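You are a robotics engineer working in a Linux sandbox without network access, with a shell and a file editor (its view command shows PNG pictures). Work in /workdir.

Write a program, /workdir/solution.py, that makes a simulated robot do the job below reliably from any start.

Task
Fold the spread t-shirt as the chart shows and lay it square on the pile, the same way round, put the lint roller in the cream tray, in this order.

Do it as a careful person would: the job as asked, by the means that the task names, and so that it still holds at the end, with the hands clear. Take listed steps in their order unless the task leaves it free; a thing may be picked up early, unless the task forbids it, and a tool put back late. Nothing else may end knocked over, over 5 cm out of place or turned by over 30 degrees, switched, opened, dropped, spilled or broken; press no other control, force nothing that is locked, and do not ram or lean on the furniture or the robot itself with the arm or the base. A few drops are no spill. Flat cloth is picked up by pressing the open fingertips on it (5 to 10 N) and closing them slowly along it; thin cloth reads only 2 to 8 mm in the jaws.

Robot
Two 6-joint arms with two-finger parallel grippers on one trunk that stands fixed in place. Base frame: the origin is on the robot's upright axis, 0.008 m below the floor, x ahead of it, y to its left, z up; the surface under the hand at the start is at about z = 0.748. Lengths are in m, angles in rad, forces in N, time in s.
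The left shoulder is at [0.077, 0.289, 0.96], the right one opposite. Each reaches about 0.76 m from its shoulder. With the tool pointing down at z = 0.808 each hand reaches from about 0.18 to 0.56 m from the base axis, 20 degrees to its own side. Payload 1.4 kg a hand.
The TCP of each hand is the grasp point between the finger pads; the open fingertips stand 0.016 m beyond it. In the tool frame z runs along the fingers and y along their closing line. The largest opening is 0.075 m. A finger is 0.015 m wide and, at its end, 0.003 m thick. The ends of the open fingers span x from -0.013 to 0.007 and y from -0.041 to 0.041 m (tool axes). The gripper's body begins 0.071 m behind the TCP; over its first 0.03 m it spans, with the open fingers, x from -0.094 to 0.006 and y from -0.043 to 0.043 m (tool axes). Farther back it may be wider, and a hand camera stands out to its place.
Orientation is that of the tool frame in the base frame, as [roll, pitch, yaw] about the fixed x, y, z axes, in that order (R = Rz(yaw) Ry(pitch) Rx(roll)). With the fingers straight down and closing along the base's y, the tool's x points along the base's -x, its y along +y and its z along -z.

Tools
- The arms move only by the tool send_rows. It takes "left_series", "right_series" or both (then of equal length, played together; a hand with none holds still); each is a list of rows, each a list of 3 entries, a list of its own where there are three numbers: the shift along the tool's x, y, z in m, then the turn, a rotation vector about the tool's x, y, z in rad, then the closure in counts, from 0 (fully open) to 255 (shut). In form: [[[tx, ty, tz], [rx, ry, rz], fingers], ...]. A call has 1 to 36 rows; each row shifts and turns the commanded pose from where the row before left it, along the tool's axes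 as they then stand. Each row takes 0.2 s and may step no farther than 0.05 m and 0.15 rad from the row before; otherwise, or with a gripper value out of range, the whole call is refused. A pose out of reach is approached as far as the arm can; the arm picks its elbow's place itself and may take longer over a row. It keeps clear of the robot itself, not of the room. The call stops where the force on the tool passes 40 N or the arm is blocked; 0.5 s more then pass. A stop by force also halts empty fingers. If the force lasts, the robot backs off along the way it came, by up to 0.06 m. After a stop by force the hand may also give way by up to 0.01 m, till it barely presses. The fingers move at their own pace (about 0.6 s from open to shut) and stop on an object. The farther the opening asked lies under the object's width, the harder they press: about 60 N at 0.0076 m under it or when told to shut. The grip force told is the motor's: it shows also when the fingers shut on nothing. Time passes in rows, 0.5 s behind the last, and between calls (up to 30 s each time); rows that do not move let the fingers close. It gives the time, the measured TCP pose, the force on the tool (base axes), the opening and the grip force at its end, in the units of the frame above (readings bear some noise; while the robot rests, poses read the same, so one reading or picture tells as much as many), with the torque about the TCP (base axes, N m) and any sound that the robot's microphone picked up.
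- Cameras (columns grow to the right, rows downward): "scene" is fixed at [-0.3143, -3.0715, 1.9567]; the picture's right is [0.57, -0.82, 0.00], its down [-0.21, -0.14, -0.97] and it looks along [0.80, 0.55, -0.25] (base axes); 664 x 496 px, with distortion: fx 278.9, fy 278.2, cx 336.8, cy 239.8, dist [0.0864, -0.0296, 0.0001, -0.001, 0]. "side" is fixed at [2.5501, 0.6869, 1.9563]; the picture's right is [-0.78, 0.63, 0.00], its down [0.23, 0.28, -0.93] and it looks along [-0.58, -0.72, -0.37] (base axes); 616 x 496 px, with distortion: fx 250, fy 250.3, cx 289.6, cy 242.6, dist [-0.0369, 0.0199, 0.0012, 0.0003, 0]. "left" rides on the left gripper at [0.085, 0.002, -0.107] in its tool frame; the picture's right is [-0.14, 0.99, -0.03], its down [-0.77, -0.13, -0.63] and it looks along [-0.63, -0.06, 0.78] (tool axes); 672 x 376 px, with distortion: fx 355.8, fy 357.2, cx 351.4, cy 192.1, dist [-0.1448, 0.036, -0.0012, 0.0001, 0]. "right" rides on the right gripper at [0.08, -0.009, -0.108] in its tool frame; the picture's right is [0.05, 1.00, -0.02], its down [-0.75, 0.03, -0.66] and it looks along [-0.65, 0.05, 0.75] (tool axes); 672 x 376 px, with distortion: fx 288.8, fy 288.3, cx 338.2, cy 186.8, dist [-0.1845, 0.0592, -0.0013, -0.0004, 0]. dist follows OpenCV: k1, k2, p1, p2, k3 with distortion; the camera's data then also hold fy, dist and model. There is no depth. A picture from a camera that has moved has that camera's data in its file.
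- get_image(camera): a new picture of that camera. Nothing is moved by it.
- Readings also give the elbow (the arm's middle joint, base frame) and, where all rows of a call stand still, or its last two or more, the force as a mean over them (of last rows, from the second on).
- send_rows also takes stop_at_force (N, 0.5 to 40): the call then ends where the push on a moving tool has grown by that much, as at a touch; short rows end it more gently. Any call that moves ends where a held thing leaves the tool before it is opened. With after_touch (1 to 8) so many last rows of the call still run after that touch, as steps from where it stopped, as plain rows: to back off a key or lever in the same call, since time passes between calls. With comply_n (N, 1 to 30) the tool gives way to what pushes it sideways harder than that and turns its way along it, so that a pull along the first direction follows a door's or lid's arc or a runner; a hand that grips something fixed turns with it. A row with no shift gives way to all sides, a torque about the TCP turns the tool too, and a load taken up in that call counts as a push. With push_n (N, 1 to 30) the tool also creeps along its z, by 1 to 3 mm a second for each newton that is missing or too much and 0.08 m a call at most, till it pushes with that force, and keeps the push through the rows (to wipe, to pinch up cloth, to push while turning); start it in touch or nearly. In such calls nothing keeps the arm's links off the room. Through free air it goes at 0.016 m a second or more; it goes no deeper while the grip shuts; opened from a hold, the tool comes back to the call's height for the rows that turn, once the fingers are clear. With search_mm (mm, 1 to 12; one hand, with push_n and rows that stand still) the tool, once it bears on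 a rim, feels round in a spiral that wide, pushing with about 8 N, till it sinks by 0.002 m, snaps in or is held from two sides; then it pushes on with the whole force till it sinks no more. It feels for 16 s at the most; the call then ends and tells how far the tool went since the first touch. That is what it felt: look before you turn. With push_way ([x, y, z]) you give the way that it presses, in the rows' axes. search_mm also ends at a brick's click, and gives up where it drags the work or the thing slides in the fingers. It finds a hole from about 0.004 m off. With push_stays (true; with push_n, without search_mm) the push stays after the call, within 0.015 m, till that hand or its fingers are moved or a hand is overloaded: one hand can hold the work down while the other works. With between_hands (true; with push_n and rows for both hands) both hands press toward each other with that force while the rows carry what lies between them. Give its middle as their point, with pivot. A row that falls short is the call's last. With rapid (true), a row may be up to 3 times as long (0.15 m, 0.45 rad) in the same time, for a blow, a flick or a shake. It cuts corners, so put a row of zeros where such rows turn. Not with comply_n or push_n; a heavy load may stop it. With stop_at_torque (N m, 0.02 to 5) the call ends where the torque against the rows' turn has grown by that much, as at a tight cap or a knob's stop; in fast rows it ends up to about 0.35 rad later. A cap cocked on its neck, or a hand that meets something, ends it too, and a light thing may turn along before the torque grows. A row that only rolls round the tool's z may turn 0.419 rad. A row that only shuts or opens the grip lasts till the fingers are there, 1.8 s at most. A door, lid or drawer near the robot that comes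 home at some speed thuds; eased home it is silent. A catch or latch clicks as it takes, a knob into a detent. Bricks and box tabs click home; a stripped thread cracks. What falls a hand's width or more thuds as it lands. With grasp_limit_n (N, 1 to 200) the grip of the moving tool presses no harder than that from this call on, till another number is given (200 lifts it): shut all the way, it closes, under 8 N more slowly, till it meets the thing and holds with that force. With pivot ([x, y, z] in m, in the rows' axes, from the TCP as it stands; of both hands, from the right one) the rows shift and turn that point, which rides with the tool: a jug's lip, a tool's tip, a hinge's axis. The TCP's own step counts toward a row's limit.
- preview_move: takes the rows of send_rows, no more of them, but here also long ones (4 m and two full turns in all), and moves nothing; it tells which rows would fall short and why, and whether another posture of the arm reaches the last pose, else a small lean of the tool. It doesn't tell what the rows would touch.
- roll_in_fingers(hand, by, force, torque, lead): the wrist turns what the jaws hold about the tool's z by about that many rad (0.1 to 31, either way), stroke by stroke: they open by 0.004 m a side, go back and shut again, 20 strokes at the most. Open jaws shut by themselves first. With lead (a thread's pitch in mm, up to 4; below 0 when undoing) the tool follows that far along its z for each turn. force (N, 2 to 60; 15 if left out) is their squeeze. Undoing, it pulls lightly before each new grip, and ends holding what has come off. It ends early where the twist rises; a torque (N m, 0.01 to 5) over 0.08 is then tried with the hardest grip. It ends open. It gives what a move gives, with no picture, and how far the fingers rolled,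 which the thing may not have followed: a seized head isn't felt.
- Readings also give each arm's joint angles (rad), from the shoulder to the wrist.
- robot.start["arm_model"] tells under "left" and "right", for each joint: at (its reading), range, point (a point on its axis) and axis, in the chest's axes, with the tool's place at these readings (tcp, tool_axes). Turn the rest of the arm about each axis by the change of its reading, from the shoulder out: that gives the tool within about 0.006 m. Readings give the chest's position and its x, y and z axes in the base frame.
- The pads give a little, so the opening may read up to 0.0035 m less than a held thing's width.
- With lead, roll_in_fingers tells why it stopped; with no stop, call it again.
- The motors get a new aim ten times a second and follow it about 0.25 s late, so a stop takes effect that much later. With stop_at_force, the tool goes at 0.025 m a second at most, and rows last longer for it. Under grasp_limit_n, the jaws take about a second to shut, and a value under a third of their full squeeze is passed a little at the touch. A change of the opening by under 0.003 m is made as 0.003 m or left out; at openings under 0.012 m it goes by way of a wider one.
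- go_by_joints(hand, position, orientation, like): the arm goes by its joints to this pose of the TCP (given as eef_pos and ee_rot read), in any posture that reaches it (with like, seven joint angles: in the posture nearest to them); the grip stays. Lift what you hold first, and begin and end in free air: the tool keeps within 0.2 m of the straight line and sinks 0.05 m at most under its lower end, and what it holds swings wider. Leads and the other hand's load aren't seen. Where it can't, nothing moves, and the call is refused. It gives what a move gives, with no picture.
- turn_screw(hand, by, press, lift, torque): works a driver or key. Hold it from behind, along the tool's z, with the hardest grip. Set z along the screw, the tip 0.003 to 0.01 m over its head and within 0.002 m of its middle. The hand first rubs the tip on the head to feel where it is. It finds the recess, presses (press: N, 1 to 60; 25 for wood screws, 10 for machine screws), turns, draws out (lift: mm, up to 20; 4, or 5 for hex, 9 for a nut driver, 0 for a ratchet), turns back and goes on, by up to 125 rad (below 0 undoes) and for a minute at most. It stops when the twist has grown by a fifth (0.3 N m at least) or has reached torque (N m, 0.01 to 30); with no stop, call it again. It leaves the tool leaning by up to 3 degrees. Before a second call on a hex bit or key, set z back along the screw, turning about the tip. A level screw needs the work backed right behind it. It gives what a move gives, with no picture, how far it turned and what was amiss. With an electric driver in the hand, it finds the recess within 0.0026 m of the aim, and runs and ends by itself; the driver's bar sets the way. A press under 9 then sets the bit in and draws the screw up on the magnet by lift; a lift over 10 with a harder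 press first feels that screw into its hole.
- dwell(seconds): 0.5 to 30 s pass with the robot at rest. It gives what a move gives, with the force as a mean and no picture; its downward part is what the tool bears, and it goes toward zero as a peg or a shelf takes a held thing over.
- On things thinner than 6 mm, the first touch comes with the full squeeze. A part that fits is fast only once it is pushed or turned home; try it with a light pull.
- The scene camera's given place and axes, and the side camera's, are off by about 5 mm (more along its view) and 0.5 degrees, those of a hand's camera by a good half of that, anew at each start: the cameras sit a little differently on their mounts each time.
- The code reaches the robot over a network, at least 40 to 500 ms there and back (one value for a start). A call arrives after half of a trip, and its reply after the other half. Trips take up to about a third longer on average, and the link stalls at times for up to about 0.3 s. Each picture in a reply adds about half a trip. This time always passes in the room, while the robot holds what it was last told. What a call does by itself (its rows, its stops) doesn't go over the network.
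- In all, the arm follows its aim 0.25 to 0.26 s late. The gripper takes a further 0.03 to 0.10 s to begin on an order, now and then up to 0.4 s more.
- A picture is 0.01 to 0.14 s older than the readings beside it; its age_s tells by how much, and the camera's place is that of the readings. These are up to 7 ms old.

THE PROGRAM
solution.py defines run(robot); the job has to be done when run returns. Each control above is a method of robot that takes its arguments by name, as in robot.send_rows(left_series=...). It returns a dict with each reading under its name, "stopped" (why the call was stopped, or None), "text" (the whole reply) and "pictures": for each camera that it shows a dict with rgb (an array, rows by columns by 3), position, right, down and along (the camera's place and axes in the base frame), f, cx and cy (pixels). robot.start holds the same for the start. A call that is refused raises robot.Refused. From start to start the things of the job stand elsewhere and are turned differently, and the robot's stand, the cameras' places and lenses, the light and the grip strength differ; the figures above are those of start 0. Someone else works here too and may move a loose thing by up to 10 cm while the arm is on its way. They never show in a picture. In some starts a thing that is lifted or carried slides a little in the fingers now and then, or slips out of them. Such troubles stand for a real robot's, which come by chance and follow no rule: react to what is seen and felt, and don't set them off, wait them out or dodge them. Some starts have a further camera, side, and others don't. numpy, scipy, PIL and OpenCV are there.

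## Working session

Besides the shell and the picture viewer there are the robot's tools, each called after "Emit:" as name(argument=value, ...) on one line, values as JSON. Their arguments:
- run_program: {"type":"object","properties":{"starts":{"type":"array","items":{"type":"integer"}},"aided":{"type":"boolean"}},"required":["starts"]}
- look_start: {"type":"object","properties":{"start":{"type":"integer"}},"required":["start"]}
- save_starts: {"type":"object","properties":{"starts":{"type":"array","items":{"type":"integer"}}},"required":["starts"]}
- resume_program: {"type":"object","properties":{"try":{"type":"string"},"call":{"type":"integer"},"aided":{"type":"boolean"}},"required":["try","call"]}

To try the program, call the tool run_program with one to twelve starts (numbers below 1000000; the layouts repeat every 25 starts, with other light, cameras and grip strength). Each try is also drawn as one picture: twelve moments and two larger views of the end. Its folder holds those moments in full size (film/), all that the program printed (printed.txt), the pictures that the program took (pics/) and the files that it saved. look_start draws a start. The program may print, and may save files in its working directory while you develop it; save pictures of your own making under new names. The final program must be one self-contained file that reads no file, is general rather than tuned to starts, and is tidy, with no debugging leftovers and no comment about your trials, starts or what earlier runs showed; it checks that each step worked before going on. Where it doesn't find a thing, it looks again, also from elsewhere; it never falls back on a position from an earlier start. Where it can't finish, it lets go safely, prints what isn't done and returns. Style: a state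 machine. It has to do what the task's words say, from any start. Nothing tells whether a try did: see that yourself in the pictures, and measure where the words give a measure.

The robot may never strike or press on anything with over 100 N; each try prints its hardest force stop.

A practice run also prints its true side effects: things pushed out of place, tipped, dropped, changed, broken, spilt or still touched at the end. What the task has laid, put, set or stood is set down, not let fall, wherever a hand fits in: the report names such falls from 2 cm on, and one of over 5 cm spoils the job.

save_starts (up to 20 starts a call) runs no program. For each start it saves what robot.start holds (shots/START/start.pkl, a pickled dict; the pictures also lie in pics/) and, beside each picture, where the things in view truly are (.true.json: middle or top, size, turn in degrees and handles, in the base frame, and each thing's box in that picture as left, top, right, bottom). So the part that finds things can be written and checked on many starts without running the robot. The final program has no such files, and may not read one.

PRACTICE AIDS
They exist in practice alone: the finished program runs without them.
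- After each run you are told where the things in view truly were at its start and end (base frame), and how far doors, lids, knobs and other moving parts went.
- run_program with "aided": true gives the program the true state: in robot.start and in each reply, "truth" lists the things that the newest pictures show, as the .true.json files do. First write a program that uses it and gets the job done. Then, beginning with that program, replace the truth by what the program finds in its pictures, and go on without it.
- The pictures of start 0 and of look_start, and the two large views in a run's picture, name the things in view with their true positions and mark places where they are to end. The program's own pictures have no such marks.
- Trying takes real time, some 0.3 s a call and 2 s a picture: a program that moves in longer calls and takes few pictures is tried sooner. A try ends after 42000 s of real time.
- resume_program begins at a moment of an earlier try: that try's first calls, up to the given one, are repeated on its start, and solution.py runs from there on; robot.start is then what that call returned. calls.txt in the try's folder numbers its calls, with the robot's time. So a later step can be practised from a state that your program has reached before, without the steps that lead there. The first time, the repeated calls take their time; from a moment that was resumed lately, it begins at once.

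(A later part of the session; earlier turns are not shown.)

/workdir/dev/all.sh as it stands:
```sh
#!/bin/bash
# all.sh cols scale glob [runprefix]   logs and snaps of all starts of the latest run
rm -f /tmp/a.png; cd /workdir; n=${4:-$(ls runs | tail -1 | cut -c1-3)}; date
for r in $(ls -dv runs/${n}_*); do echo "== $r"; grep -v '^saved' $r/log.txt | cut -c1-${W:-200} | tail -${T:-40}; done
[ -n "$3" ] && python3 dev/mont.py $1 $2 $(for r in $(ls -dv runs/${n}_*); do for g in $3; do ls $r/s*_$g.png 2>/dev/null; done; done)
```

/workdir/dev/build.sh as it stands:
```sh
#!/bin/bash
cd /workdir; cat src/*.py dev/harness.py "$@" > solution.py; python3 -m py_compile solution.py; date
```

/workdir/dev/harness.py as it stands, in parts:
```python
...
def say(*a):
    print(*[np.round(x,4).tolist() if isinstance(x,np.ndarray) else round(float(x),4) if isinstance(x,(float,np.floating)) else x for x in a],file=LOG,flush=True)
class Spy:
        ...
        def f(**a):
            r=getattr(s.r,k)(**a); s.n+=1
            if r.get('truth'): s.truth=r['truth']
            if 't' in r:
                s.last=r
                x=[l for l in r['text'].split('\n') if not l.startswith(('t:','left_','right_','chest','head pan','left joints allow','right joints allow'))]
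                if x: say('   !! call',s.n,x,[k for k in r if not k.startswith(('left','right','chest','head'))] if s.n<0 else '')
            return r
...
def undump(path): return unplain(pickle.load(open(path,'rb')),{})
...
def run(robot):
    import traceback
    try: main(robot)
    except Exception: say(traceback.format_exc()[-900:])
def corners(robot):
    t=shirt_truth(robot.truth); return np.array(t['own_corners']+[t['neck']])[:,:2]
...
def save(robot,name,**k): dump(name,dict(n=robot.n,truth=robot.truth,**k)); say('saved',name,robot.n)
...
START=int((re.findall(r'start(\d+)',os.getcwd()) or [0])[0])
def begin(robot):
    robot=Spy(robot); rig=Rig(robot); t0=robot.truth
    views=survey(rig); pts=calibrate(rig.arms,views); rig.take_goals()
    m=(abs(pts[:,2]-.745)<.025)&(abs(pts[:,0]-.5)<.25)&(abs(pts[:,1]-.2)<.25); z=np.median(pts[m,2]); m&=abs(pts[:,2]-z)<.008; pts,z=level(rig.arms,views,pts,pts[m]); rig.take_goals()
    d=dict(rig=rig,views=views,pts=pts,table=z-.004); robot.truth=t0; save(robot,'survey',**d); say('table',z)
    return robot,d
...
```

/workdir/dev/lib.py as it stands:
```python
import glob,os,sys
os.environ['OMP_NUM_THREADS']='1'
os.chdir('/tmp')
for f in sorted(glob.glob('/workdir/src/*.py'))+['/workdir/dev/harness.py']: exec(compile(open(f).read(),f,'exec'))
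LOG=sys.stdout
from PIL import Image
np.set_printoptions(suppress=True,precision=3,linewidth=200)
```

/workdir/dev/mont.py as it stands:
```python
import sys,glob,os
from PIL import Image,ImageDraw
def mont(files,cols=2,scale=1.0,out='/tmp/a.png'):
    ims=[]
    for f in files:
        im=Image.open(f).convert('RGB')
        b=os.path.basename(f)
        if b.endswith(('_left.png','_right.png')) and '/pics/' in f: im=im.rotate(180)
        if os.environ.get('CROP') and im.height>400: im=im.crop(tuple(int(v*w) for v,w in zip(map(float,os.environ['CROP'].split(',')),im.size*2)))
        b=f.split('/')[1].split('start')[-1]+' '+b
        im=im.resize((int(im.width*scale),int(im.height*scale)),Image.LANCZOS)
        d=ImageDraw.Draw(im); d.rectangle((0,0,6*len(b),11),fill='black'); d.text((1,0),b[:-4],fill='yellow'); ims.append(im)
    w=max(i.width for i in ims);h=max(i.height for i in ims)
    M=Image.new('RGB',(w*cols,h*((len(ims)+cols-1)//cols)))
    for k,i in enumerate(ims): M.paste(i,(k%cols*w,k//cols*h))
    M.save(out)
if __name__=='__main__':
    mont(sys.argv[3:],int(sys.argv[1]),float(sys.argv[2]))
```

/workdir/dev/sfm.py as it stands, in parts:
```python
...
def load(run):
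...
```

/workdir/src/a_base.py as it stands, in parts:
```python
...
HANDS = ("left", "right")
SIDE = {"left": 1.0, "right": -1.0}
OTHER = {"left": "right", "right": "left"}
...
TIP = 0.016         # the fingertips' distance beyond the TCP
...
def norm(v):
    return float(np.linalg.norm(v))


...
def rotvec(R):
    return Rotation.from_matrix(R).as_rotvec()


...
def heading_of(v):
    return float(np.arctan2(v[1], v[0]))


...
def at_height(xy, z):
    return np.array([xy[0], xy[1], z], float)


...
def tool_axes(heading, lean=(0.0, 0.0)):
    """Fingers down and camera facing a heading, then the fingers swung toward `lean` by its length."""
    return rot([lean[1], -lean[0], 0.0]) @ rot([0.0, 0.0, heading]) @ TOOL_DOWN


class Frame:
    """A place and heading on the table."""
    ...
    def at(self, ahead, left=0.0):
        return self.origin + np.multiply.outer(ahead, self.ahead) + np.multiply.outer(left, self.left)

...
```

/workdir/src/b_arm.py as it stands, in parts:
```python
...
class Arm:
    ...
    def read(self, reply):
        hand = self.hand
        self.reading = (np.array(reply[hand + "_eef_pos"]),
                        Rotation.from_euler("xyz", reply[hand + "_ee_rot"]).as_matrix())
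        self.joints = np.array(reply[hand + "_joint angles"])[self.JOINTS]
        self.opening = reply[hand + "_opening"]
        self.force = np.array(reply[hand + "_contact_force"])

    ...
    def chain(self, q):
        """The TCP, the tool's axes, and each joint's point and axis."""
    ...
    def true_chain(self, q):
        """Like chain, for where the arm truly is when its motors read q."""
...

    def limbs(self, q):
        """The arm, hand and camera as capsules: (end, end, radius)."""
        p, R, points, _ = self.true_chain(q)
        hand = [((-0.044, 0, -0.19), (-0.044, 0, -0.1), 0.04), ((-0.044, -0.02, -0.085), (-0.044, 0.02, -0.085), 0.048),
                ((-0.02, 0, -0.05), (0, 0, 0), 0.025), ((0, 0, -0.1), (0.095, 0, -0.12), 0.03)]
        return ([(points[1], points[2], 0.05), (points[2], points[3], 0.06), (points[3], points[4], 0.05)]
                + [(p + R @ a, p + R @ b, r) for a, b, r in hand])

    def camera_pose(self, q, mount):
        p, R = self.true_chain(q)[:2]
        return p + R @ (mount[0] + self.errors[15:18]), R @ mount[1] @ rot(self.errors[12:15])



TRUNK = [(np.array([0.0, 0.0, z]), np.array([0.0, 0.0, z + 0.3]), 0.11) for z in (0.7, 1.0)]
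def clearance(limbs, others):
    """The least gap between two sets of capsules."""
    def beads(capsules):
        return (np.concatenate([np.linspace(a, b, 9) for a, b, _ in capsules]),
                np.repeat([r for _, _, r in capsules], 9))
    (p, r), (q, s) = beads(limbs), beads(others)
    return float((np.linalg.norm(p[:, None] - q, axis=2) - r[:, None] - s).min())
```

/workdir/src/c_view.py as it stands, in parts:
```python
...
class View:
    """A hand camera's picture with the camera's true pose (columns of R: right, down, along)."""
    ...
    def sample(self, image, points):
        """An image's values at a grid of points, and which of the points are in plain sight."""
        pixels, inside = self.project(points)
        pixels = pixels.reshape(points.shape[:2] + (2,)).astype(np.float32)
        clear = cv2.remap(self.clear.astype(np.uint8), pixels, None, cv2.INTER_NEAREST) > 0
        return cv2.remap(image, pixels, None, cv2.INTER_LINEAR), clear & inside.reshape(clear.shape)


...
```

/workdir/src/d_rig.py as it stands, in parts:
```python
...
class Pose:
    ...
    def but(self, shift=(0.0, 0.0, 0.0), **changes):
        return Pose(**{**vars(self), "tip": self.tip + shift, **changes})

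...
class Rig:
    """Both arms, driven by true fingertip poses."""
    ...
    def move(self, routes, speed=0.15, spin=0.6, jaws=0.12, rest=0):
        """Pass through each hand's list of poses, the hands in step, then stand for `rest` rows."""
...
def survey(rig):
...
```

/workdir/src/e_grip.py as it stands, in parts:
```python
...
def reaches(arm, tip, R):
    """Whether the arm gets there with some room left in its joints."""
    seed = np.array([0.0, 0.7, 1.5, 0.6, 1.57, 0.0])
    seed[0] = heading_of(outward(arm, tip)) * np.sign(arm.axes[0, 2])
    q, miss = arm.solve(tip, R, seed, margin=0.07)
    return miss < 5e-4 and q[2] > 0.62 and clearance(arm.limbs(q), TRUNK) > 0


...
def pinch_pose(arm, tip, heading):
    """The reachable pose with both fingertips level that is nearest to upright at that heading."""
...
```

```bash
cd /workdir && W=170 CROP=0.15,0.3,0.75,0.75 dev/all.sh 4 0.95 "strip half turned end" | sed 's/0\././g; s/, /,/g'
```

```text
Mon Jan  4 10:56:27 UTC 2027
== runs/015_start5
table .7488
[[.43,-.138,.802],[.232,-.197,.798],[.255,-.335,.797],[.461,-.323,.802]]
pinch [('right',.003,[2.4,-.6,-1.1])]
pinch [('left',.0025,[-4.3,.1,-2.1])]
[[.531,.011,.748],[.333,.009,.76],[.419,.355,.756],[.61,.354,.751]] [.361,.434,.748] .79 .769
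1.1708 1.2217
pinch [('left',.0042,[-5.5,-.5,-1.6]),('right',.0,[-1.8,-.2,7.0])]
[[.434,.005,.763],[.341,.007,.763],[.427,.35,.757],[.318,.335,.776]] [.372,.431,.748] .54 .784
   !! call 47 ['stopped in row 13 (right hand): the held thing left the tool; the commanded pose is now the measured one'] 
                                                                                      ~~~~~^^^^^^^^^^^^^^^^^^^^^^^^^^^^^^^^^^^^
  File "solution.py",line 627,in pinch
    rig.move({h:[P.but(gap=gap),P.but(gap=gap,press=f),P.but(gap=gap,press=f),P.but(gap=0,press=f)] for h,P in poses.items()},speed=.04,jaws=.03,rest=2)
    ~~~~~~~~^^^^^^^^^^^^^^^^^^^^^^^^^^^^^^^^^^^^^^^^^^^^^^^^^^^^^^^^^^^^^^^^^^^^^^^^^^^^^^^^^^^^^^^^^^^^^^^^^^^^^^^^^^^^^^^^^^^^^^^^^^^^^^^^^^^^^^^^^^^^
  File "solution.py",line 489,in move
    self.play({hand: poses[1:] + poses[-1:] * rest for hand,poses in steps.items()})
    ~~~~~~~~~^^^^^^^^^^^^^^^^^^^^^^^^^^^^^^^^^^^^^^^^^^^^^^^^^^^^^^^^^^^^^^^^^^^^^^^^
  File "solution.py",line 517,in play
    raise Trouble(reply["stopped"] or short[0])
<run_path>.Trouble: stopped in row 13 (right hand): the held thing left the tool; the commanded pose is now the measured one

== runs/015_start7
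table .7549
[[.399,-.196,.805],[.195,-.233,.8],[.204,-.373,.8],[.41,-.383,.805]]
pinch [('right',.0044,[.8,-2.2,-5.8])]
pinch [('left',.0021,[-5.3,1.9,-5.1])]
[[.532,.007,.751],[.338,.006,.757],[.432,.353,.757],[.613,.347,.75]] [.371,.432,.751] .77 .769
1.1708 1.3963
pinch [('left',.0029,[-6.9,1.1,-5.0]),('right',.0044,[-2.5,-.5,-2.4])]
[[.425,.007,.774],[.361,-.004,.757],[.444,.341,.754],[.332,.343,.77]] [.383,.421,.751] .49 .786
   !! call 47 ['stopped in row 13 (right hand): the held thing left the tool; the commanded pose is now the measured one'] 
                                                                                      ~~~~~^^^^^^^^^^^^^^^^^^^^^^^^^^^^^^^^^^^^
  File "solution.py",line 627,in pinch
    rig.move({h:[P.but(gap=gap),P.but(gap=gap,press=f),P.but(gap=gap,press=f),P.but(gap=0,press=f)] for h,P in poses.items()},speed=.04,jaws=.03,rest=2)
    ~~~~~~~~^^^^^^^^^^^^^^^^^^^^^^^^^^^^^^^^^^^^^^^^^^^^^^^^^^^^^^^^^^^^^^^^^^^^^^^^^^^^^^^^^^^^^^^^^^^^^^^^^^^^^^^^^^^^^^^^^^^^^^^^^^^^^^^^^^^^^^^^^^^^
  File "solution.py",line 489,in move
    self.play({hand: poses[1:] + poses[-1:] * rest for hand,poses in steps.items()})
    ~~~~~~~~~^^^^^^^^^^^^^^^^^^^^^^^^^^^^^^^^^^^^^^^^^^^^^^^^^^^^^^^^^^^^^^^^^^^^^^^^
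  File "solution.py",line 517,in play
    raise Trouble(reply["stopped"] or short[0])
<run_path>.Trouble: stopped in row 13 (right hand): the held thing left the tool; the commanded pose is now the measured one

== runs/015_start9
table .747
[[.216,-.096,.793],[.224,-.237,.792],[.43,-.248,.797],[.42,-.06,.797]]
pinch [('right',.0048,[.7,-.4,-1.4])]
pinch [('left',.0043,[-4.3,1.3,-3.8])]
[[.535,.009,.743],[.333,.013,.755],[.418,.359,.752],[.62,.345,.746]] [.378,.44,.743] .8 .763
1.1708 1.4835
pinch [('left',.0022,[-3.6,.2,-3.5]),('right',.0019,[-3.4,-1.8,1.0])]
[[.394,.01,.768],[.345,.008,.756],[.427,.353,.748],[.303,.327,.77]] [.386,.434,.743] .51 .778
pinch [('left',.0022,[-4.0,1.7,-.5]),('right',.0036,[-2.8,-3.5,.6])]
[[.405,-.191,.873],[.333,-.181,.882],[.426,.124,.748],[.301,.096,.769]] [.384,.205,.743] .45 .898
[[.394,.158,.786],[.329,.24,.769],[.425,.131,.747],[.295,.105,.759]] [.382,.21,.743] .24 .805
[[.34,.141,.787],[.244,.102,.765],[.379,.164,.747],[.366,.031,.759]] [.291,.146,.743] .24 .807
pinch [('right',.0,[-.2,-3.9,-1.0])]
   !! call 68 ["right hand out of reach,approached as far as the arm can: row 3 (row 3: the arm would meet the robot's body; short by .012 m and .0 rad)"] 
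Traceback (most recent call last):
  File "solution.py",line 621,in run
    try: main(robot)
         ~~~~^^^^^^^
  File "solution.py",line 717,in main
    G=rig.goal['right']; rig.move({'right':[G.but(gap=.035),G.but((-.04,0,.03),gap=.035),G.but((-.04,0,.08),gap=.035)]},speed=.1)
                         ~~~~~~~~^^^^^^^^^^^^^^^^^^^^^^^^^^^^^^^^^^^^^^^^^^^^^^^^^^^^^^^^^^^^^^^^^^^^^^^^^^^^^^^^^^^^^^^^^^^^^^^^
  File "solution.py",line 489,in move
    self.play({hand: poses[1:] + poses[-1:] * rest for hand,poses in steps.items()})
    ~~~~~~~~~^^^^^^^^^^^^^^^^^^^^^^^^^^^^^^^^^^^^^^^^^^^^^^^^^^^^^^^^^^^^^^^^^^^^^^^^
  File "solution.py",line 517,in play
    raise Trouble(reply["stopped"] or short[0])
<run_path>.Trouble: right hand out of reach,approached as far as the arm can: row 3 (row 3: the arm would meet the robot's body; short by .012 m and .0 rad)

== runs/015_start10
table .7473
[[.283,-.095,.794],[.274,-.235,.793],[.478,-.27,.798],[.49,-.083,.798]]
pinch [('right',.0028,[-.7,.1,-.1])]
pinch [('left',.004,[-3.5,2.3,-3.5])]
[[.53,.007,.744],[.333,.013,.753],[.422,.359,.752],[.622,.343,.748]] [.38,.44,.744] .8 .767
1.0835 1.4835
pinch [('left',.0028,[-5.2,.5,-3.2]),('right',.0024,[-5.5,-2.8,-2.5])]
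[[.401,.007,.758],[.348,.005,.76],[.438,.349,.748],[.302,.325,.781]] [.396,.429,.744] .5 .781
pinch [('left',.0032,[-.6,2.1,-4.1])]
[[.411,.464,.746],[.366,.432,.745],[.437,.341,.748],[.297,.321,.767]] [.395,.421,.744] .27 .786
[[.246,.182,.747],[.269,.131,.744],[.371,.181,.748],[.364,.04,.766]] [.285,.156,.744] .27 .783
pinch [('right',.0016,[-6.8,.5,-.5])]
[[.445,-.05,.785],[.394,-.127,.804],[.512,-.162,.838],[.488,-.222,.8]] [.554,-.19,.796] .22 .876
== runs/015_start12
table .7475
[[.476,-.095,.8],[.281,-.167,.795],[.313,-.304,.795],[.518,-.278,.8]]
pinch [('right',.0046,[1.0,-.3,-2.5])]
pinch [('left',.0032,[-5.6,3.7,-3.6])]
[[.539,.0,.745],[.334,.011,.758],[.421,.347,.754],[.627,.339,.749]] [.381,.43,.745] .8 .767
.9963 1.3963
pinch [('left',.0027,[-7.2,2.0,-3.9]),('right',.0023,[-4.2,-.2,-1.1])]
[[.404,-.002,.761],[.346,.002,.759],[.434,.34,.751],[.378,.303,.768]] [.393,.423,.745] .49 .785
pinch [('left',.0017,[-1.7,.9,-.6]),('right',.004,[-5.4,-1.5,-.4])]
[[.413,-.192,.878],[.341,-.171,.884],[.441,.111,.751],[.385,.072,.769]] [.398,.193,.745] .42 .895
[[.406,.141,.792],[.313,.219,.765],[.44,.12,.749],[.384,.088,.763]] [.394,.199,.745] .24 .808
[[.236,.154,.745],[.247,.066,.745],[.377,.167,.75],[.393,.104,.761]] [.289,.143,.745] .27 .794
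pinch [('right',.0011,[-7.5,1.6,.2])]
[[.411,-.109,.803],[.453,-.152,.807],[.479,-.239,.803],[.578,-.231,.746]] [.516,-.279,.787] .29 .859
== runs/015_start15
table .7478
[[.399,-.147,.8],[.194,-.183,.796],[.202,-.323,.795],[.408,-.334,.8]]
pinch [('right',.0019,[1.1,-1.1,-2.7])]
pinch [('left',.0026,[-3.0,2.3,-1.6])]
[[.536,.011,.746],[.333,.024,.758],[.415,.353,.753],[.616,.35,.748]] [.37,.434,.746] .8 .767
.9963 1.3963
pinch [('left',.0029,[-2.7,.5,-2.2]),('right',.0029,[-4.3,-1.4,-1.5])]
[[.406,.008,.761],[.345,.014,.76],[.42,.345,.754],[.306,.341,.764]] [.38,.427,.746] .5 .789
pinch [('left',.0054,[-1.1,2.6,-2.6])]
[[.412,.395,.753],[.352,.444,.746],[.42,.336,.753],[.3,.332,.756]] [.379,.417,.746] .25 .8
[[.3,.174,.751],[.239,.125,.746],[.359,.169,.75],[.339,.051,.756]] [.27,.147,.746] .25 .796
pinch [('right',.0,[-2.7,-5.1,-4.1])]
   !! call 64 ['stops so far: 1,the hardest at 61 N',"stopped in row 5 (right hand): the force on the tool passed its limit at 61 N (the readings are from after the sto
all last):
  File "solution.py",line 621,in run
    try: main(robot)
         ~~~~^^^^^^^
  File "solution.py",line 717,in main
    G=rig.goal['right']; rig.move({'right':[G.but(gap=.035),G.but((-.04,0,.03),gap=.035),G.but((-.04,0,.08),gap=.035)]},speed=.1)
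                         ~~~~~~~~^^^^^^^^^^^^^^^^^^^^^^^^^^^^^^^^^^^^^^^^^^^^^^^^^^^^^^^^^^^^^^^^^^^^^^^^^^^^^^^^^^^^^^^^^^^^^^^^
  File "solution.py",line 489,in move
    self.play({hand: poses[1:] + poses[-1:] * rest for hand,poses in steps.items()})
    ~~~~~~~~~^^^^^^^^^^^^^^^^^^^^^^^^^^^^^^^^^^^^^^^^^^^^^^^^^^^^^^^^^^^^^^^^^^^^^^^^
  File "solution.py",line 517,in play
    raise Trouble(reply["stopped"] or short[0])
<run_path>.Trouble: stopped in row 5 (right hand): the force on the tool passed its limit at 61 N (the readings are from after the stop) (hand on the robot's body); the c
```

View /tmp/a.png

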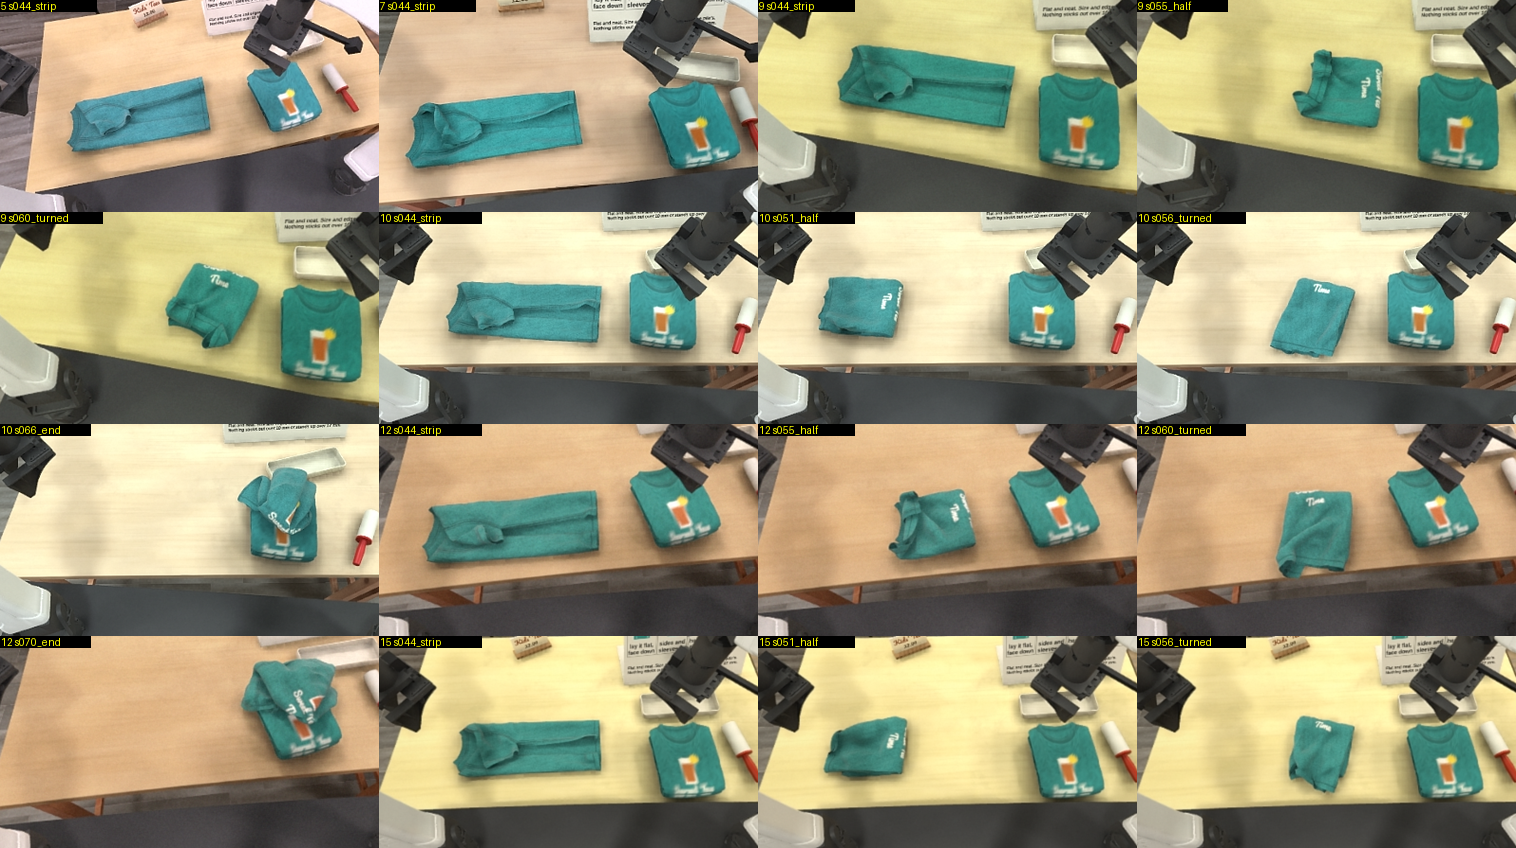

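```bash
cd /workdir && python3 dev/mont.py 2 0.9 runs/015_start1[02]/s*_carry*.png
```

```text
(no output)
```

View /tmp/a.png

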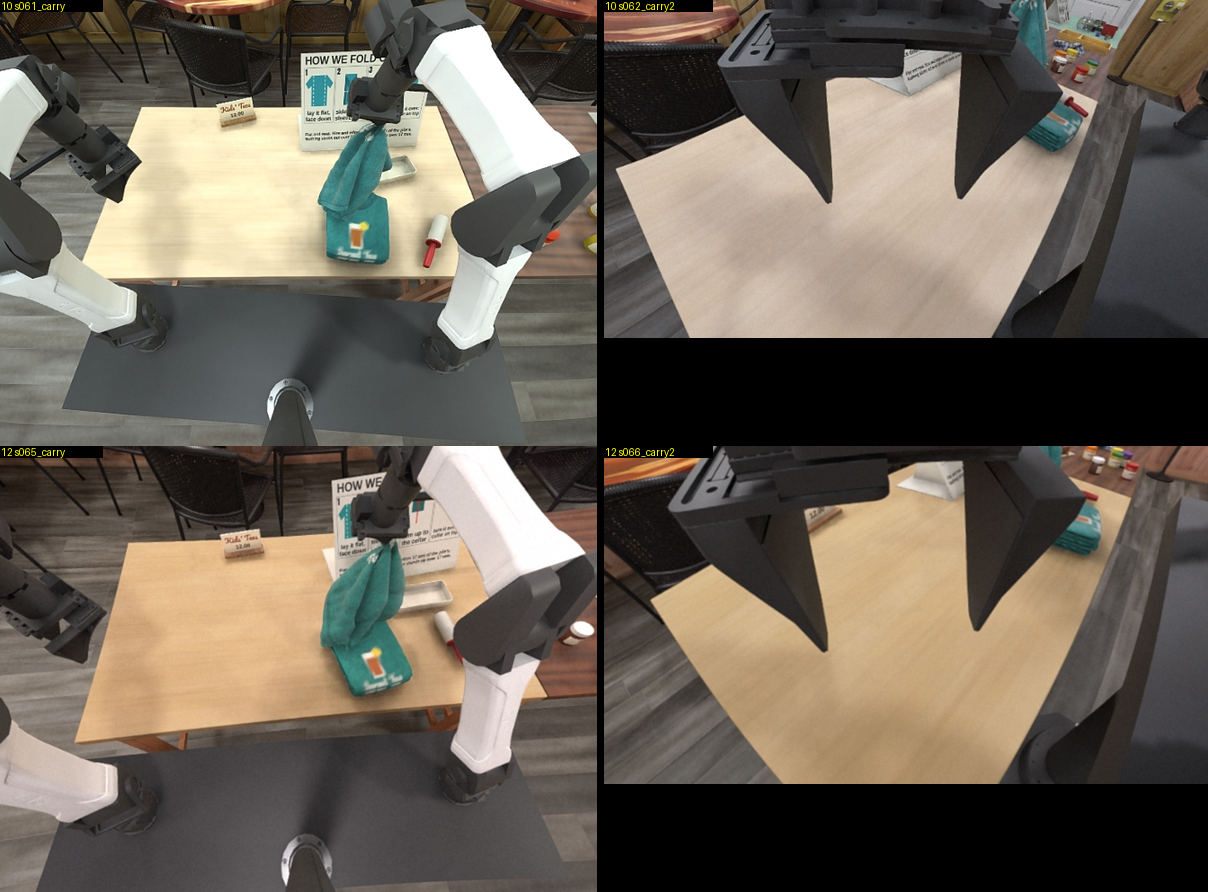

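```bash
cd /workdir/dev && cat > t10.py <<'E'
from lib import *
import json
d=undump('/workdir/runs/015_start12/survey.pkl'); a=d['rig'].arms['left']; print(a.points, a.low, a.high)
# plate edge from the two hand cameras' pictures at several trial heights
out=[]
for z in (.80,.85,.89):
    x,y=np.meshgrid(np.arange(.3,-.1,-.002),np.arange(.55,-.55,-.002),indexing='ij'); P=np.dstack([x,y,np.full(x.shape,z)])
    st=[]
    for v in d['views']:
        im,ok=v.sample(v.rgb,P); im=im.astype(np.float32); im[~ok]=np.nan; st.append(im)
    im=np.nan_to_num(np.nanmean(st,0)).astype(np.uint8)
    s=pickle.load(open('/workdir/shots/12/start.pkl','rb'))['pictures']['scene']
    v=View.__new__(View); v.rgb=s['rgb']; v.K=np.array([[s['f'],0,s['cx']],[0,s['fy'],s['cy']],[0,0,1]]); v.dist=np.array(s['dist']); v.p=np.array(s['position']); v.R=np.array([s[k] for k in('right','down','along')]).T; v.clear=np.ones(v.rgb.shape[:2],bool)
    im2=v.sample(np.ascontiguousarray(v.rgb),P)[0]
    im=np.hstack([im,im2]); im[100,::8]=(255,0,0); im[150,::8]=(0,255,0); out.append(im)
Image.fromarray(np.vstack(out)).save('/tmp/a.png')
E
python3 -W ignore t10.py; grep -h "passed its limit" ../runs/015_start15/log.txt | head -1 | cut -c1-600
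```

```text
[[0.06  0.3   0.919]
 [0.074 0.286 0.96 ]
 [0.139 0.219 1.207]
 [0.314 0.038 1.197]
 [0.342 0.009 1.123]
 [0.314 0.037 1.087]] [-2.583 -1.536  0.035 -1.536  0.035 -2.059] [3.019 2.059 3.054 1.536 3.107 2.059]
   !! call 64 ['stops so far: 1, the hardest at 61 N', "stopped in row 5 (right hand): the force on the tool passed its limit at 61 N (the readings are from after the stop) (hand on the robot's body); the commanded pose is now the measured one"] 
```

View /tmp/a.png

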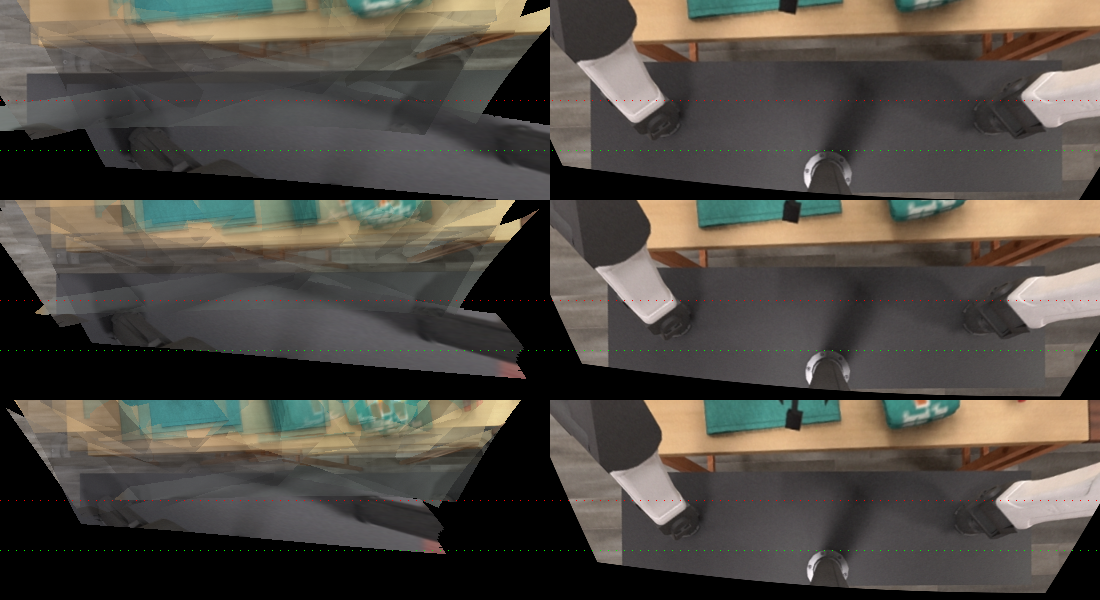

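```bash
cd /workdir && cat > dev/e10.py <<'E'
def main(robot):
    rig=Rig(robot)
    def rows(hand,poses):
        p0,R0=rig.arms[hand].aim; out=[]
        for tip,R in poses:
            p=np.array(tip)-TIP*R[:,2]; out.append([(R0.T@(p-p0)).tolist(),rotvec(R0.T@R).tolist(),200]); p0,R0=p,R
        return out
    first=[1]
    for hand,y,h,lean in (('right',.1,0,(0,0)),('right',-.05,90,(0,0)),('right',-.3,0,(0,0)),('right',-.3,90,(0,0)),('right',-.39,90,(0,0)),('left',-.2,-90,(0,-.6)),('left',.42,90,(0,0))):
        res=[]
        for z in (.745,.78,.82,.86,.92,1.0):
            R=tool_axes(np.radians(h),lean); xs=np.arange(.34,.10,-.01)
            r=robot.preview_move(**{hand+'_series':rows(hand,[((.34,SIDE[hand]*.2,.95),R)]+[((x,y,z),R) for x in xs]),OTHER[hand]+'_series':rows(OTHER[hand],[((.3,-SIDE[hand]*.55,.95),tool_axes(0))]*(len(xs)+1))})
            if first: say(r['text'][:500],list(r)); first.clear()
            m=re.search(r'row (\d+): ([^;]*)',r['text'])
            res.append((z,round(float(xs[int(m[1])-2]),2),m[2][-8:]) if m else (z,None))
        say(hand,y,h,res)
E
dev/build.sh dev/e10.py
```

```text
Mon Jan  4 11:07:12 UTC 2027
```

Emit:
run_program(starts=[5], aided=true)

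```text
start 5: the program ran to its end; ended at 5 s after 42 calls; force stops 0; side effects: none; picture: runs/016_start5/film.png
truly, at the start (base frame, m): teal t-shirt middle [0.49, 0.142, 0.749], its own corners (two of the hem, then the upper outer ends) [[0.261, 0.313, 0.748], [0.255, -0.02, 0.749], [0.6, -0.113, 0.749], [0.609, 0.392, 0.749]], the middle of its top edge [0.693, 0.138, 0.748], 100% lying open; lint roller middle [0.351, -0.447, 0.766], turned -79.0 degrees; tee tray top [0.564, -0.332, 0.751], turned -77.0 degrees; folded teal t-shirt middle [0.357, -0.245, 0.796]; folded teal t-shirt middle [0.351, -0.245, 0.776]; folded teal t-shirt middle [0.358, -0.25, 0.756]; cream tray middle [0.564, -0.332, 0.762], turned -77.0 degrees
truly, at the end (base frame, m): teal t-shirt middle [0.49, 0.142, 0.749], its own corners (two of the hem, then the upper outer ends) [[0.261, 0.313, 0.748], [0.255, -0.02, 0.749], [0.6, -0.113, 0.749], [0.609, 0.392, 0.749]], the middle of its top edge [0.693, 0.138, 0.748], 100% lying open; lint roller middle [0.351, -0.447, 0.766], turned -79.0 degrees; tee tray top [0.564, -0.332, 0.751], turned -77.0 degrees; folded teal t-shirt middle [0.357, -0.245, 0.796]; folded teal t-shirt middle [0.351, -0.245, 0.776]; folded teal t-shirt middle [0.358, -0.25, 0.756]; cream tray middle [0.564, -0.332, 0.762], turned -77.0 degrees
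```

```bash
cd /workdir && W=600 dev/all.sh
```

```text
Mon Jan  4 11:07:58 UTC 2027
== runs/016_start5
right hand would fall short: row 20, 21, 22, 23, 24, 25 (row 20: the arm would meet the robot's body; short by 0.012 m and 0.0 rad; no clear posture reaches the last pose from here) ['stopped', 'text', 'right hand would fall short', 'truth', 'pictures']
right 0.1 0 [(0.745, 0.16, "t's body"), (0.78, 0.16, "t's body"), (0.82, 0.16, "t's body"), (0.86, 0.34, 'houlder)'), (0.92, 0.34, 'houlder)'), (1.0, 0.34, 'houlder)')]
right -0.05 90 [(0.745, 0.22, "t's body"), (0.78, 0.22, "t's body"), (0.82, 0.21, "t's body"), (0.86, None), (0.92, None), (1.0, 0.34, 'houlder)')]
right -0.3 0 [(0.745, 0.2, "t's body"), (0.78, 0.21, "t's body"), (0.82, 0.22, "t's body"), (0.86, 0.21, "t's body"), (0.92, 0.17, "t's body"), (1.0, 0.18, 'houlder)')]
right -0.3 90 [(0.745, 0.22, "t's body"), (0.78, 0.22, "t's body"), (0.82, 0.21, "t's body"), (0.86, 0.18, "t's body"), (0.92, 0.17, "t's body"), (1.0, 0.21, 'houlder)')]
right -0.39 90 [(0.745, 0.22, "t's body"), (0.78, 0.22, "t's body"), (0.82, 0.21, "t's body"), (0.86, 0.18, "t's body"), (0.92, 0.17, "t's body"), (1.0, 0.21, 'houlder)')]
left -0.2 -90 [(0.745, 0.22, "t's body"), (0.78, 0.22, "t's body"), (0.82, 0.21, "t's body"), (0.86, 0.2, "t's body"), (0.92, None), (1.0, 0.34, ' posture')]
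left 0.42 90 [(0.745, 0.22, "t's body"), (0.78, 0.22, "t's body"), (0.82, 0.21, "t's body"), (0.86, 0.17, "t's body"), (0.92, None), (1.0, None)]
```

```bash
cd /workdir && python3 - <<'E'
s=open('src/b_arm.py').read()
i=s.index('TRUNK = ')
s=s[:i]+'''def beads(capsules):
    """Capsules as rows of balls: centres and radii."""
    return (np.concatenate([np.linspace(a, b, 7) for a, b, _ in capsules]),
            np.repeat([r for _, _, r in capsules], 7))


def clearance(limbs, others):
    """The least gap between two sets of capsules."""
    (p, r), (q, s) = beads(limbs), beads(others)
    return float((np.linalg.norm(p[:, None] - q, axis=2) - r[:, None] - s).min())


def trunk_clearance(limbs):
    """The least gap between an arm beyond its elbow and the plate, mast and arm mounts of the trunk."""
    p, r = beads(limbs[1:])
    plate = np.linalg.norm(p - np.clip(p, (-0.2, -0.41, 0.865), (0.158, 0.41, 0.897)), axis=1) - r
    posts = [(at_height(xy, 0.9), at_height(xy, top), 0.045)
             for xy, top in (((-0.04, 0), 1.3), ((0.06, 0.3), 0.96), ((0.06, -0.3), 0.96))]
    return min(float(plate.min()), clearance(limbs[1:], posts))


'''
s=s.replace('''    def limbs(self, q):
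        """The arm, hand and camera as capsules: (end, end, radius)."""
        p, R, points, _ = self.true_chain(q)''','''    def limbs(self, q, as_read=False):
        """The arm, hand and camera as capsules: (end, end, radius)."""
        p, R, points, _ = self.chain(q) if as_read else self.true_chain(q)''')
s=s.replace('''    def camera_pose(''','''    def room(self, q):
        """The gap to the trunk, both truly and as the robot's own guard reckons it."""
        return min(trunk_clearance(self.limbs(q)), trunk_clearance(self.limbs(q, as_read=True)[:-1]))

    def camera_pose(''')
open('src/b_arm.py','w').write(s)
s=open('src/e_grip.py').read()
s=s.replace("clearance(arm.limbs(q), TRUNK) > 0","arm.room(q) > 0")
open('src/e_grip.py','w').write(s)
s=open('dev/harness.py').read()
s=s.replace("say(traceback.format_exc()[-900:])","say('EXC',[(f.name,f.lineno) for f in traceback.extract_tb(e.__traceback__)][1:],repr(e))").replace("except Exception: say('EXC'","except Exception as e: say('EXC'")
open('dev/harness.py','w').write(s)
E
cat > dev/e11.py <<'E'
def main(robot):
    robot,d=begin(robot); rig=d['rig']; table=d['table']
    C=corners(robot); A=Frame(C[:2].mean(0),heading_of(C[4]-C[:2].mean(0)))
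    cases=[(f,g) for f in (5,9,13) for g in (.022,.034,.05)]; rng=np.random.default_rng(START)
    order={h:rng.permutation(9) for h in HANDS}; jaws=.03 if START in (5,7) else .012
    spots={'left':[(a,l) for l in (.11,.07,.12) for a in (.27,.2,.13)],'right':[(a,l) for l in (-.12,-.09,-.13) for a in (.17,.11,.05)]}
    for k in range(9):
        P={h:pinch_pose(rig.arms[h],at_height(A.at(*spots[h][k]),table),0)[0].but(gap=cases[order[h][k]][1]) for h in HANDS}; F={h:cases[order[h][k]][0] for h in HANDS}
        rig.move({h:p.but((0,0,.03)) for h,p in P.items()},speed=.2)
        rig.move({h:[p,p.but(press=F[h]),p.but(press=F[h]),p.but(gap=0,press=F[h])] for h,p in P.items()},speed=.05,jaws=jaws,rest=2)
        o={h:rig.arms[h].opening for h in HANDS}; e={h:np.round(1e3*(rig.tip(h)-P[h].tip)).tolist() for h in HANDS}
        rig.move({h:[p.but(gap=0),p.but((0,0,.02),gap=0)] for h,p in P.items()},speed=.1)
        for h in HANDS: say('R',h[0],jaws,*cases[order[h][k]],o[h],rig.arms[h].opening,*e[h])
        rig.move({h:[p.but((0,0,.004),gap=0),p.but(gap=0.02,press=2),p.but(gap=.075,press=2),p.but((0,0,.04),gap=.075)] for h,p in P.items()},speed=.1)
E
dev/build.sh dev/e11.py
```

```text
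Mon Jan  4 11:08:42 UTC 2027
```

Emit:
run_program(starts=[5,7,12,15], aided=true)

```text
start 5: the program ran to its end; ended at 48 s after 30 calls; force stops 0; side effects: shop tee is still touched; picture: runs/017_start5/film.png
truly, at the start (base frame, m): teal t-shirt middle [0.49, 0.142, 0.749], its own corners (two of the hem, then the upper outer ends) [[0.261, 0.313, 0.748], [0.255, -0.02, 0.749], [0.6, -0.113, 0.749], [0.609, 0.392, 0.749]], the middle of its top edge [0.693, 0.138, 0.748], 100% lying open; lint roller middle [0.351, -0.447, 0.766], turned -79.0 degrees; tee tray top [0.564, -0.332, 0.751], turned -77.0 degrees; folded teal t-shirt middle [0.357, -0.245, 0.796]; folded teal t-shirt middle [0.351, -0.245, 0.776]; folded teal t-shirt middle [0.358, -0.25, 0.756]; cream tray middle [0.564, -0.332, 0.762], turned -77.0 degrees
truly, at the end (base frame, m): teal t-shirt middle [0.485, 0.138, 0.749], its own corners (two of the hem, then the upper outer ends) [[0.269, 0.308, 0.748], [0.26, -0.023, 0.75], [0.583, -0.112, 0.749], [0.594, 0.383, 0.75]], the middle of its top edge [0.685, 0.134, 0.748], 100% lying open; lint roller middle [0.351, -0.447, 0.766], turned -79.0 degrees; tee tray top [0.564, -0.332, 0.751], turned -77.0 degrees; folded teal t-shirt middle [0.351, -0.245, 0.776]; folded teal t-shirt middle [0.357, -0.245, 0.796]; folded teal t-shirt middle [0.358, -0.25, 0.756]; t-shirt price sign middle [0.798, 0.177, 0.79], turned -67.0 degrees; cream tray middle [0.564, -0.332, 0.762], turned -77.0 degrees

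start 7: the program ran to its end; ended at 147 s after 50 calls; force stops 0; side effects: shop tee is still touched; picture: runs/017_start7/film.png
truly, at the start (base frame, m): teal t-shirt middle [0.518, 0.146, 0.751], its own corners (two of the hem, then the upper outer ends) [[0.326, 0.356, 0.751], [0.258, 0.03, 0.751], [0.579, -0.125, 0.752], [0.682, 0.369, 0.752]], the middle of its top edge [0.717, 0.104, 0.751], 100% lying open; lint roller middle [0.306, -0.452, 0.769], turned -91.0 degrees; tee tray top [0.497, -0.365, 0.753], turned -107.0 degrees; folded teal t-shirt middle [0.315, -0.295, 0.799]; folded teal t-shirt middle [0.309, -0.294, 0.778]; folded teal t-shirt middle [0.316, -0.299, 0.759]; cream tray middle [0.497, -0.365, 0.764], turned -107.0 degrees; folding chart middle [0.721, -0.283, 0.882], turned -94.0 degrees
truly, at the end (base frame, m): teal t-shirt middle [0.511, 0.15, 0.752], its own corners (two of the hem, then the upper outer ends) [[0.321, 0.309, 0.751], [0.28, 0.019, 0.752], [0.578, -0.092, 0.752], [0.634, 0.372, 0.752]], the middle of its top edge [0.703, 0.136, 0.751], 90% lying open; lint roller middle [0.306, -0.452, 0.769], turned -91.0 degrees; tee tray top [0.497, -0.365, 0.753], turned -107.0 degrees; t-shirt price sign middle [0.828, 0.145, 0.792], turned -88.0 degrees; folded teal t-shirt middle [0.315, -0.295, 0.799]; folded teal t-shirt middle [0.309, -0.294, 0.778]; folded teal t-shirt middle [0.316, -0.299, 0.759]; cream tray middle [0.497, -0.365, 0.764], turned -107.0 degrees; folding chart middle [0.721, -0.283, 0.882], turned -94.0 degrees

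start 12: the program ran to its end; ended at 78 s after 30 calls; force stops 0; side effects: shop tee is still touched; picture: runs/017_start12/film.png
truly, at the start (base frame, m): teal t-shirt middle [0.527, 0.153, 0.746], its own corners (two of the hem, then the upper outer ends) [[0.279, 0.296, 0.746], [0.313, -0.036, 0.746], [0.666, -0.086, 0.747], [0.615, 0.416, 0.747]], the middle of its top edge [0.728, 0.174, 0.745], 100% lying open; lint roller middle [0.442, -0.466, 0.764], turned -83.0 degrees; tee tray top [0.608, -0.383, 0.748], turned -83.0 degrees; folded teal t-shirt middle [0.409, -0.207, 0.794]; folded teal t-shirt middle [0.404, -0.208, 0.773]; folded teal t-shirt middle [0.411, -0.212, 0.754]; small fig jam jar middle [0.431, -0.785, 0.773], turned -28.0 degrees; small pepper jelly jar middle [0.314, -0.851, 0.773], turned -114.0 degrees
truly, at the end (base frame, m): teal t-shirt middle [0.523, 0.156, 0.747], its own corners (two of the hem, then the upper outer ends) [[0.295, 0.289, 0.755], [0.33, -0.033, 0.747], [0.657, -0.073, 0.752], [0.582, 0.412, 0.747]], the middle of its top edge [0.718, 0.184, 0.745], 96% lying open; lint roller middle [0.442, -0.466, 0.764], turned -83.0 degrees; tee tray top [0.608, -0.383, 0.748], turned -83.0 degrees; folded teal t-shirt middle [0.404, -0.208, 0.773]; folded teal t-shirt middle [0.409, -0.207, 0.794]; folded teal t-shirt middle [0.411, -0.212, 0.754]; t-shirt price sign middle [0.867, 0.153, 0.786], turned -80.0 degrees; cream tray middle [0.608, -0.383, 0.758], turned -83.0 degrees

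start 15: the program ran to its end; ended at 38 s after 26 calls; force stops 0; side effects: shop tee is still touched; picture: runs/017_start15/film.png
truly, at the start (base frame, m): teal t-shirt middle [0.474, 0.208, 0.747], its own corners (two of the hem, then the upper outer ends) [[0.238, 0.369, 0.746], [0.247, 0.036, 0.747], [0.595, -0.041, 0.747], [0.582, 0.464, 0.747]], the middle of its top edge [0.676, 0.214, 0.746], 100% lying open; lint roller middle [0.334, -0.424, 0.766], turned -77.0 degrees; tee tray top [0.517, -0.263, 0.748], turned -87.0 degrees; folded teal t-shirt middle [0.313, -0.245, 0.794]; folded teal t-shirt middle [0.308, -0.245, 0.774]; folded teal t-shirt middle [0.314, -0.25, 0.754]; cream tray middle [0.517, -0.263, 0.758], turned -87.0 degrees; folding chart middle [0.725, -0.288, 0.877], turned -85.0 degrees
truly, at the end (base frame, m): teal t-shirt middle [0.472, 0.206, 0.747], its own corners (two of the hem, then the upper outer ends) [[0.244, 0.358, 0.746], [0.257, 0.031, 0.746], [0.586, -0.037, 0.747], [0.573, 0.46, 0.747]], the middle of its top edge [0.669, 0.212, 0.746], 100% lying open; lint roller middle [0.334, -0.424, 0.766], turned -77.0 degrees; tee tray top [0.517, -0.263, 0.748], turned -87.0 degrees; t-shirt price sign middle [0.789, 0.251, 0.784], turned -62.0 degrees; folded teal t-shirt middle [0.313, -0.245, 0.794]; folded teal t-shirt middle [0.308, -0.245, 0.774]; folded teal t-shirt middle [0.314, -0.25, 0.754]; cream tray middle [0.517, -0.263, 0.758], turned -87.0 degrees
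```

```bash
cd /workdir && dev/all.sh | grep -v '^R'; cat runs/017*/log.txt | python3 -c "
import sys,collections
D=collections.defaultdict(list)
for l in sys.stdin:
    w=l.split()
    if w and w[0]=='R': D[(float(w[2]),int(w[3]),float(w[4]))].append('%s%.1f/%.1f'%(w[1],1e3*float(w[5]),1e3*float(w[6])))
for k in sorted(D): print(k,*D[k])"
```

```text
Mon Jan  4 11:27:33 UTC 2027
== runs/017_start5
table 0.7492
   !! call 30 ['stopped in row 12 (right hand): the held thing left the tool; the commanded pose is now the measured one'] 
EXC [('main', 667), ('move', 503), ('play', 531)] Trouble('stopped in row 12 (right hand): the held thing left the tool; the commanded pose is now the measured one')
== runs/017_start7
table 0.7549
   !! call 50 ['stopped in row 14 (right hand): the held thing left the tool; the commanded pose is now the measured one'] 
EXC [('main', 667), ('move', 503), ('play', 531)] Trouble('stopped in row 14 (right hand): the held thing left the tool; the commanded pose is now the measured one')
== runs/017_start12
table 0.7468
   !! call 30 ['stopped in row 27 (left hand): the held thing left the tool; the commanded pose is now the measured one'] 
EXC [('main', 667), ('move', 503), ('play', 531)] Trouble('stopped in row 27 (left hand): the held thing left the tool; the commanded pose is now the measured one')
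== runs/017_start15
table 0.7478
   !! call 26 ['stopped in row 17 (right hand): the held thing left the tool; the commanded pose is now the measured one'] 
EXC [('main', 667), ('move', 503), ('play', 531)] Trouble('stopped in row 17 (right hand): the held thing left the tool; the commanded pose is now the measured one')
(0.012, 5, 0.034) l2.3/2.3
(0.012, 13, 0.022) r1.1/0.9
(0.03, 5, 0.022) l1.9/0.0
(0.03, 5, 0.034) l0.0/0.0 l3.2/3.2 r2.1/1.9
(0.03, 5, 0.05) r2.9/2.9
(0.03, 9, 0.022) r1.3/1.3 l1.7/1.7
(0.03, 9, 0.034) r2.3/2.1
(0.03, 9, 0.05) r4.0/3.8
(0.03, 13, 0.022) r2.0/2.0 l1.9/1.9
(0.03, 13, 0.034) l2.7/2.7
(0.03, 13, 0.05) l5.0/3.2 r5.5/2.9
```

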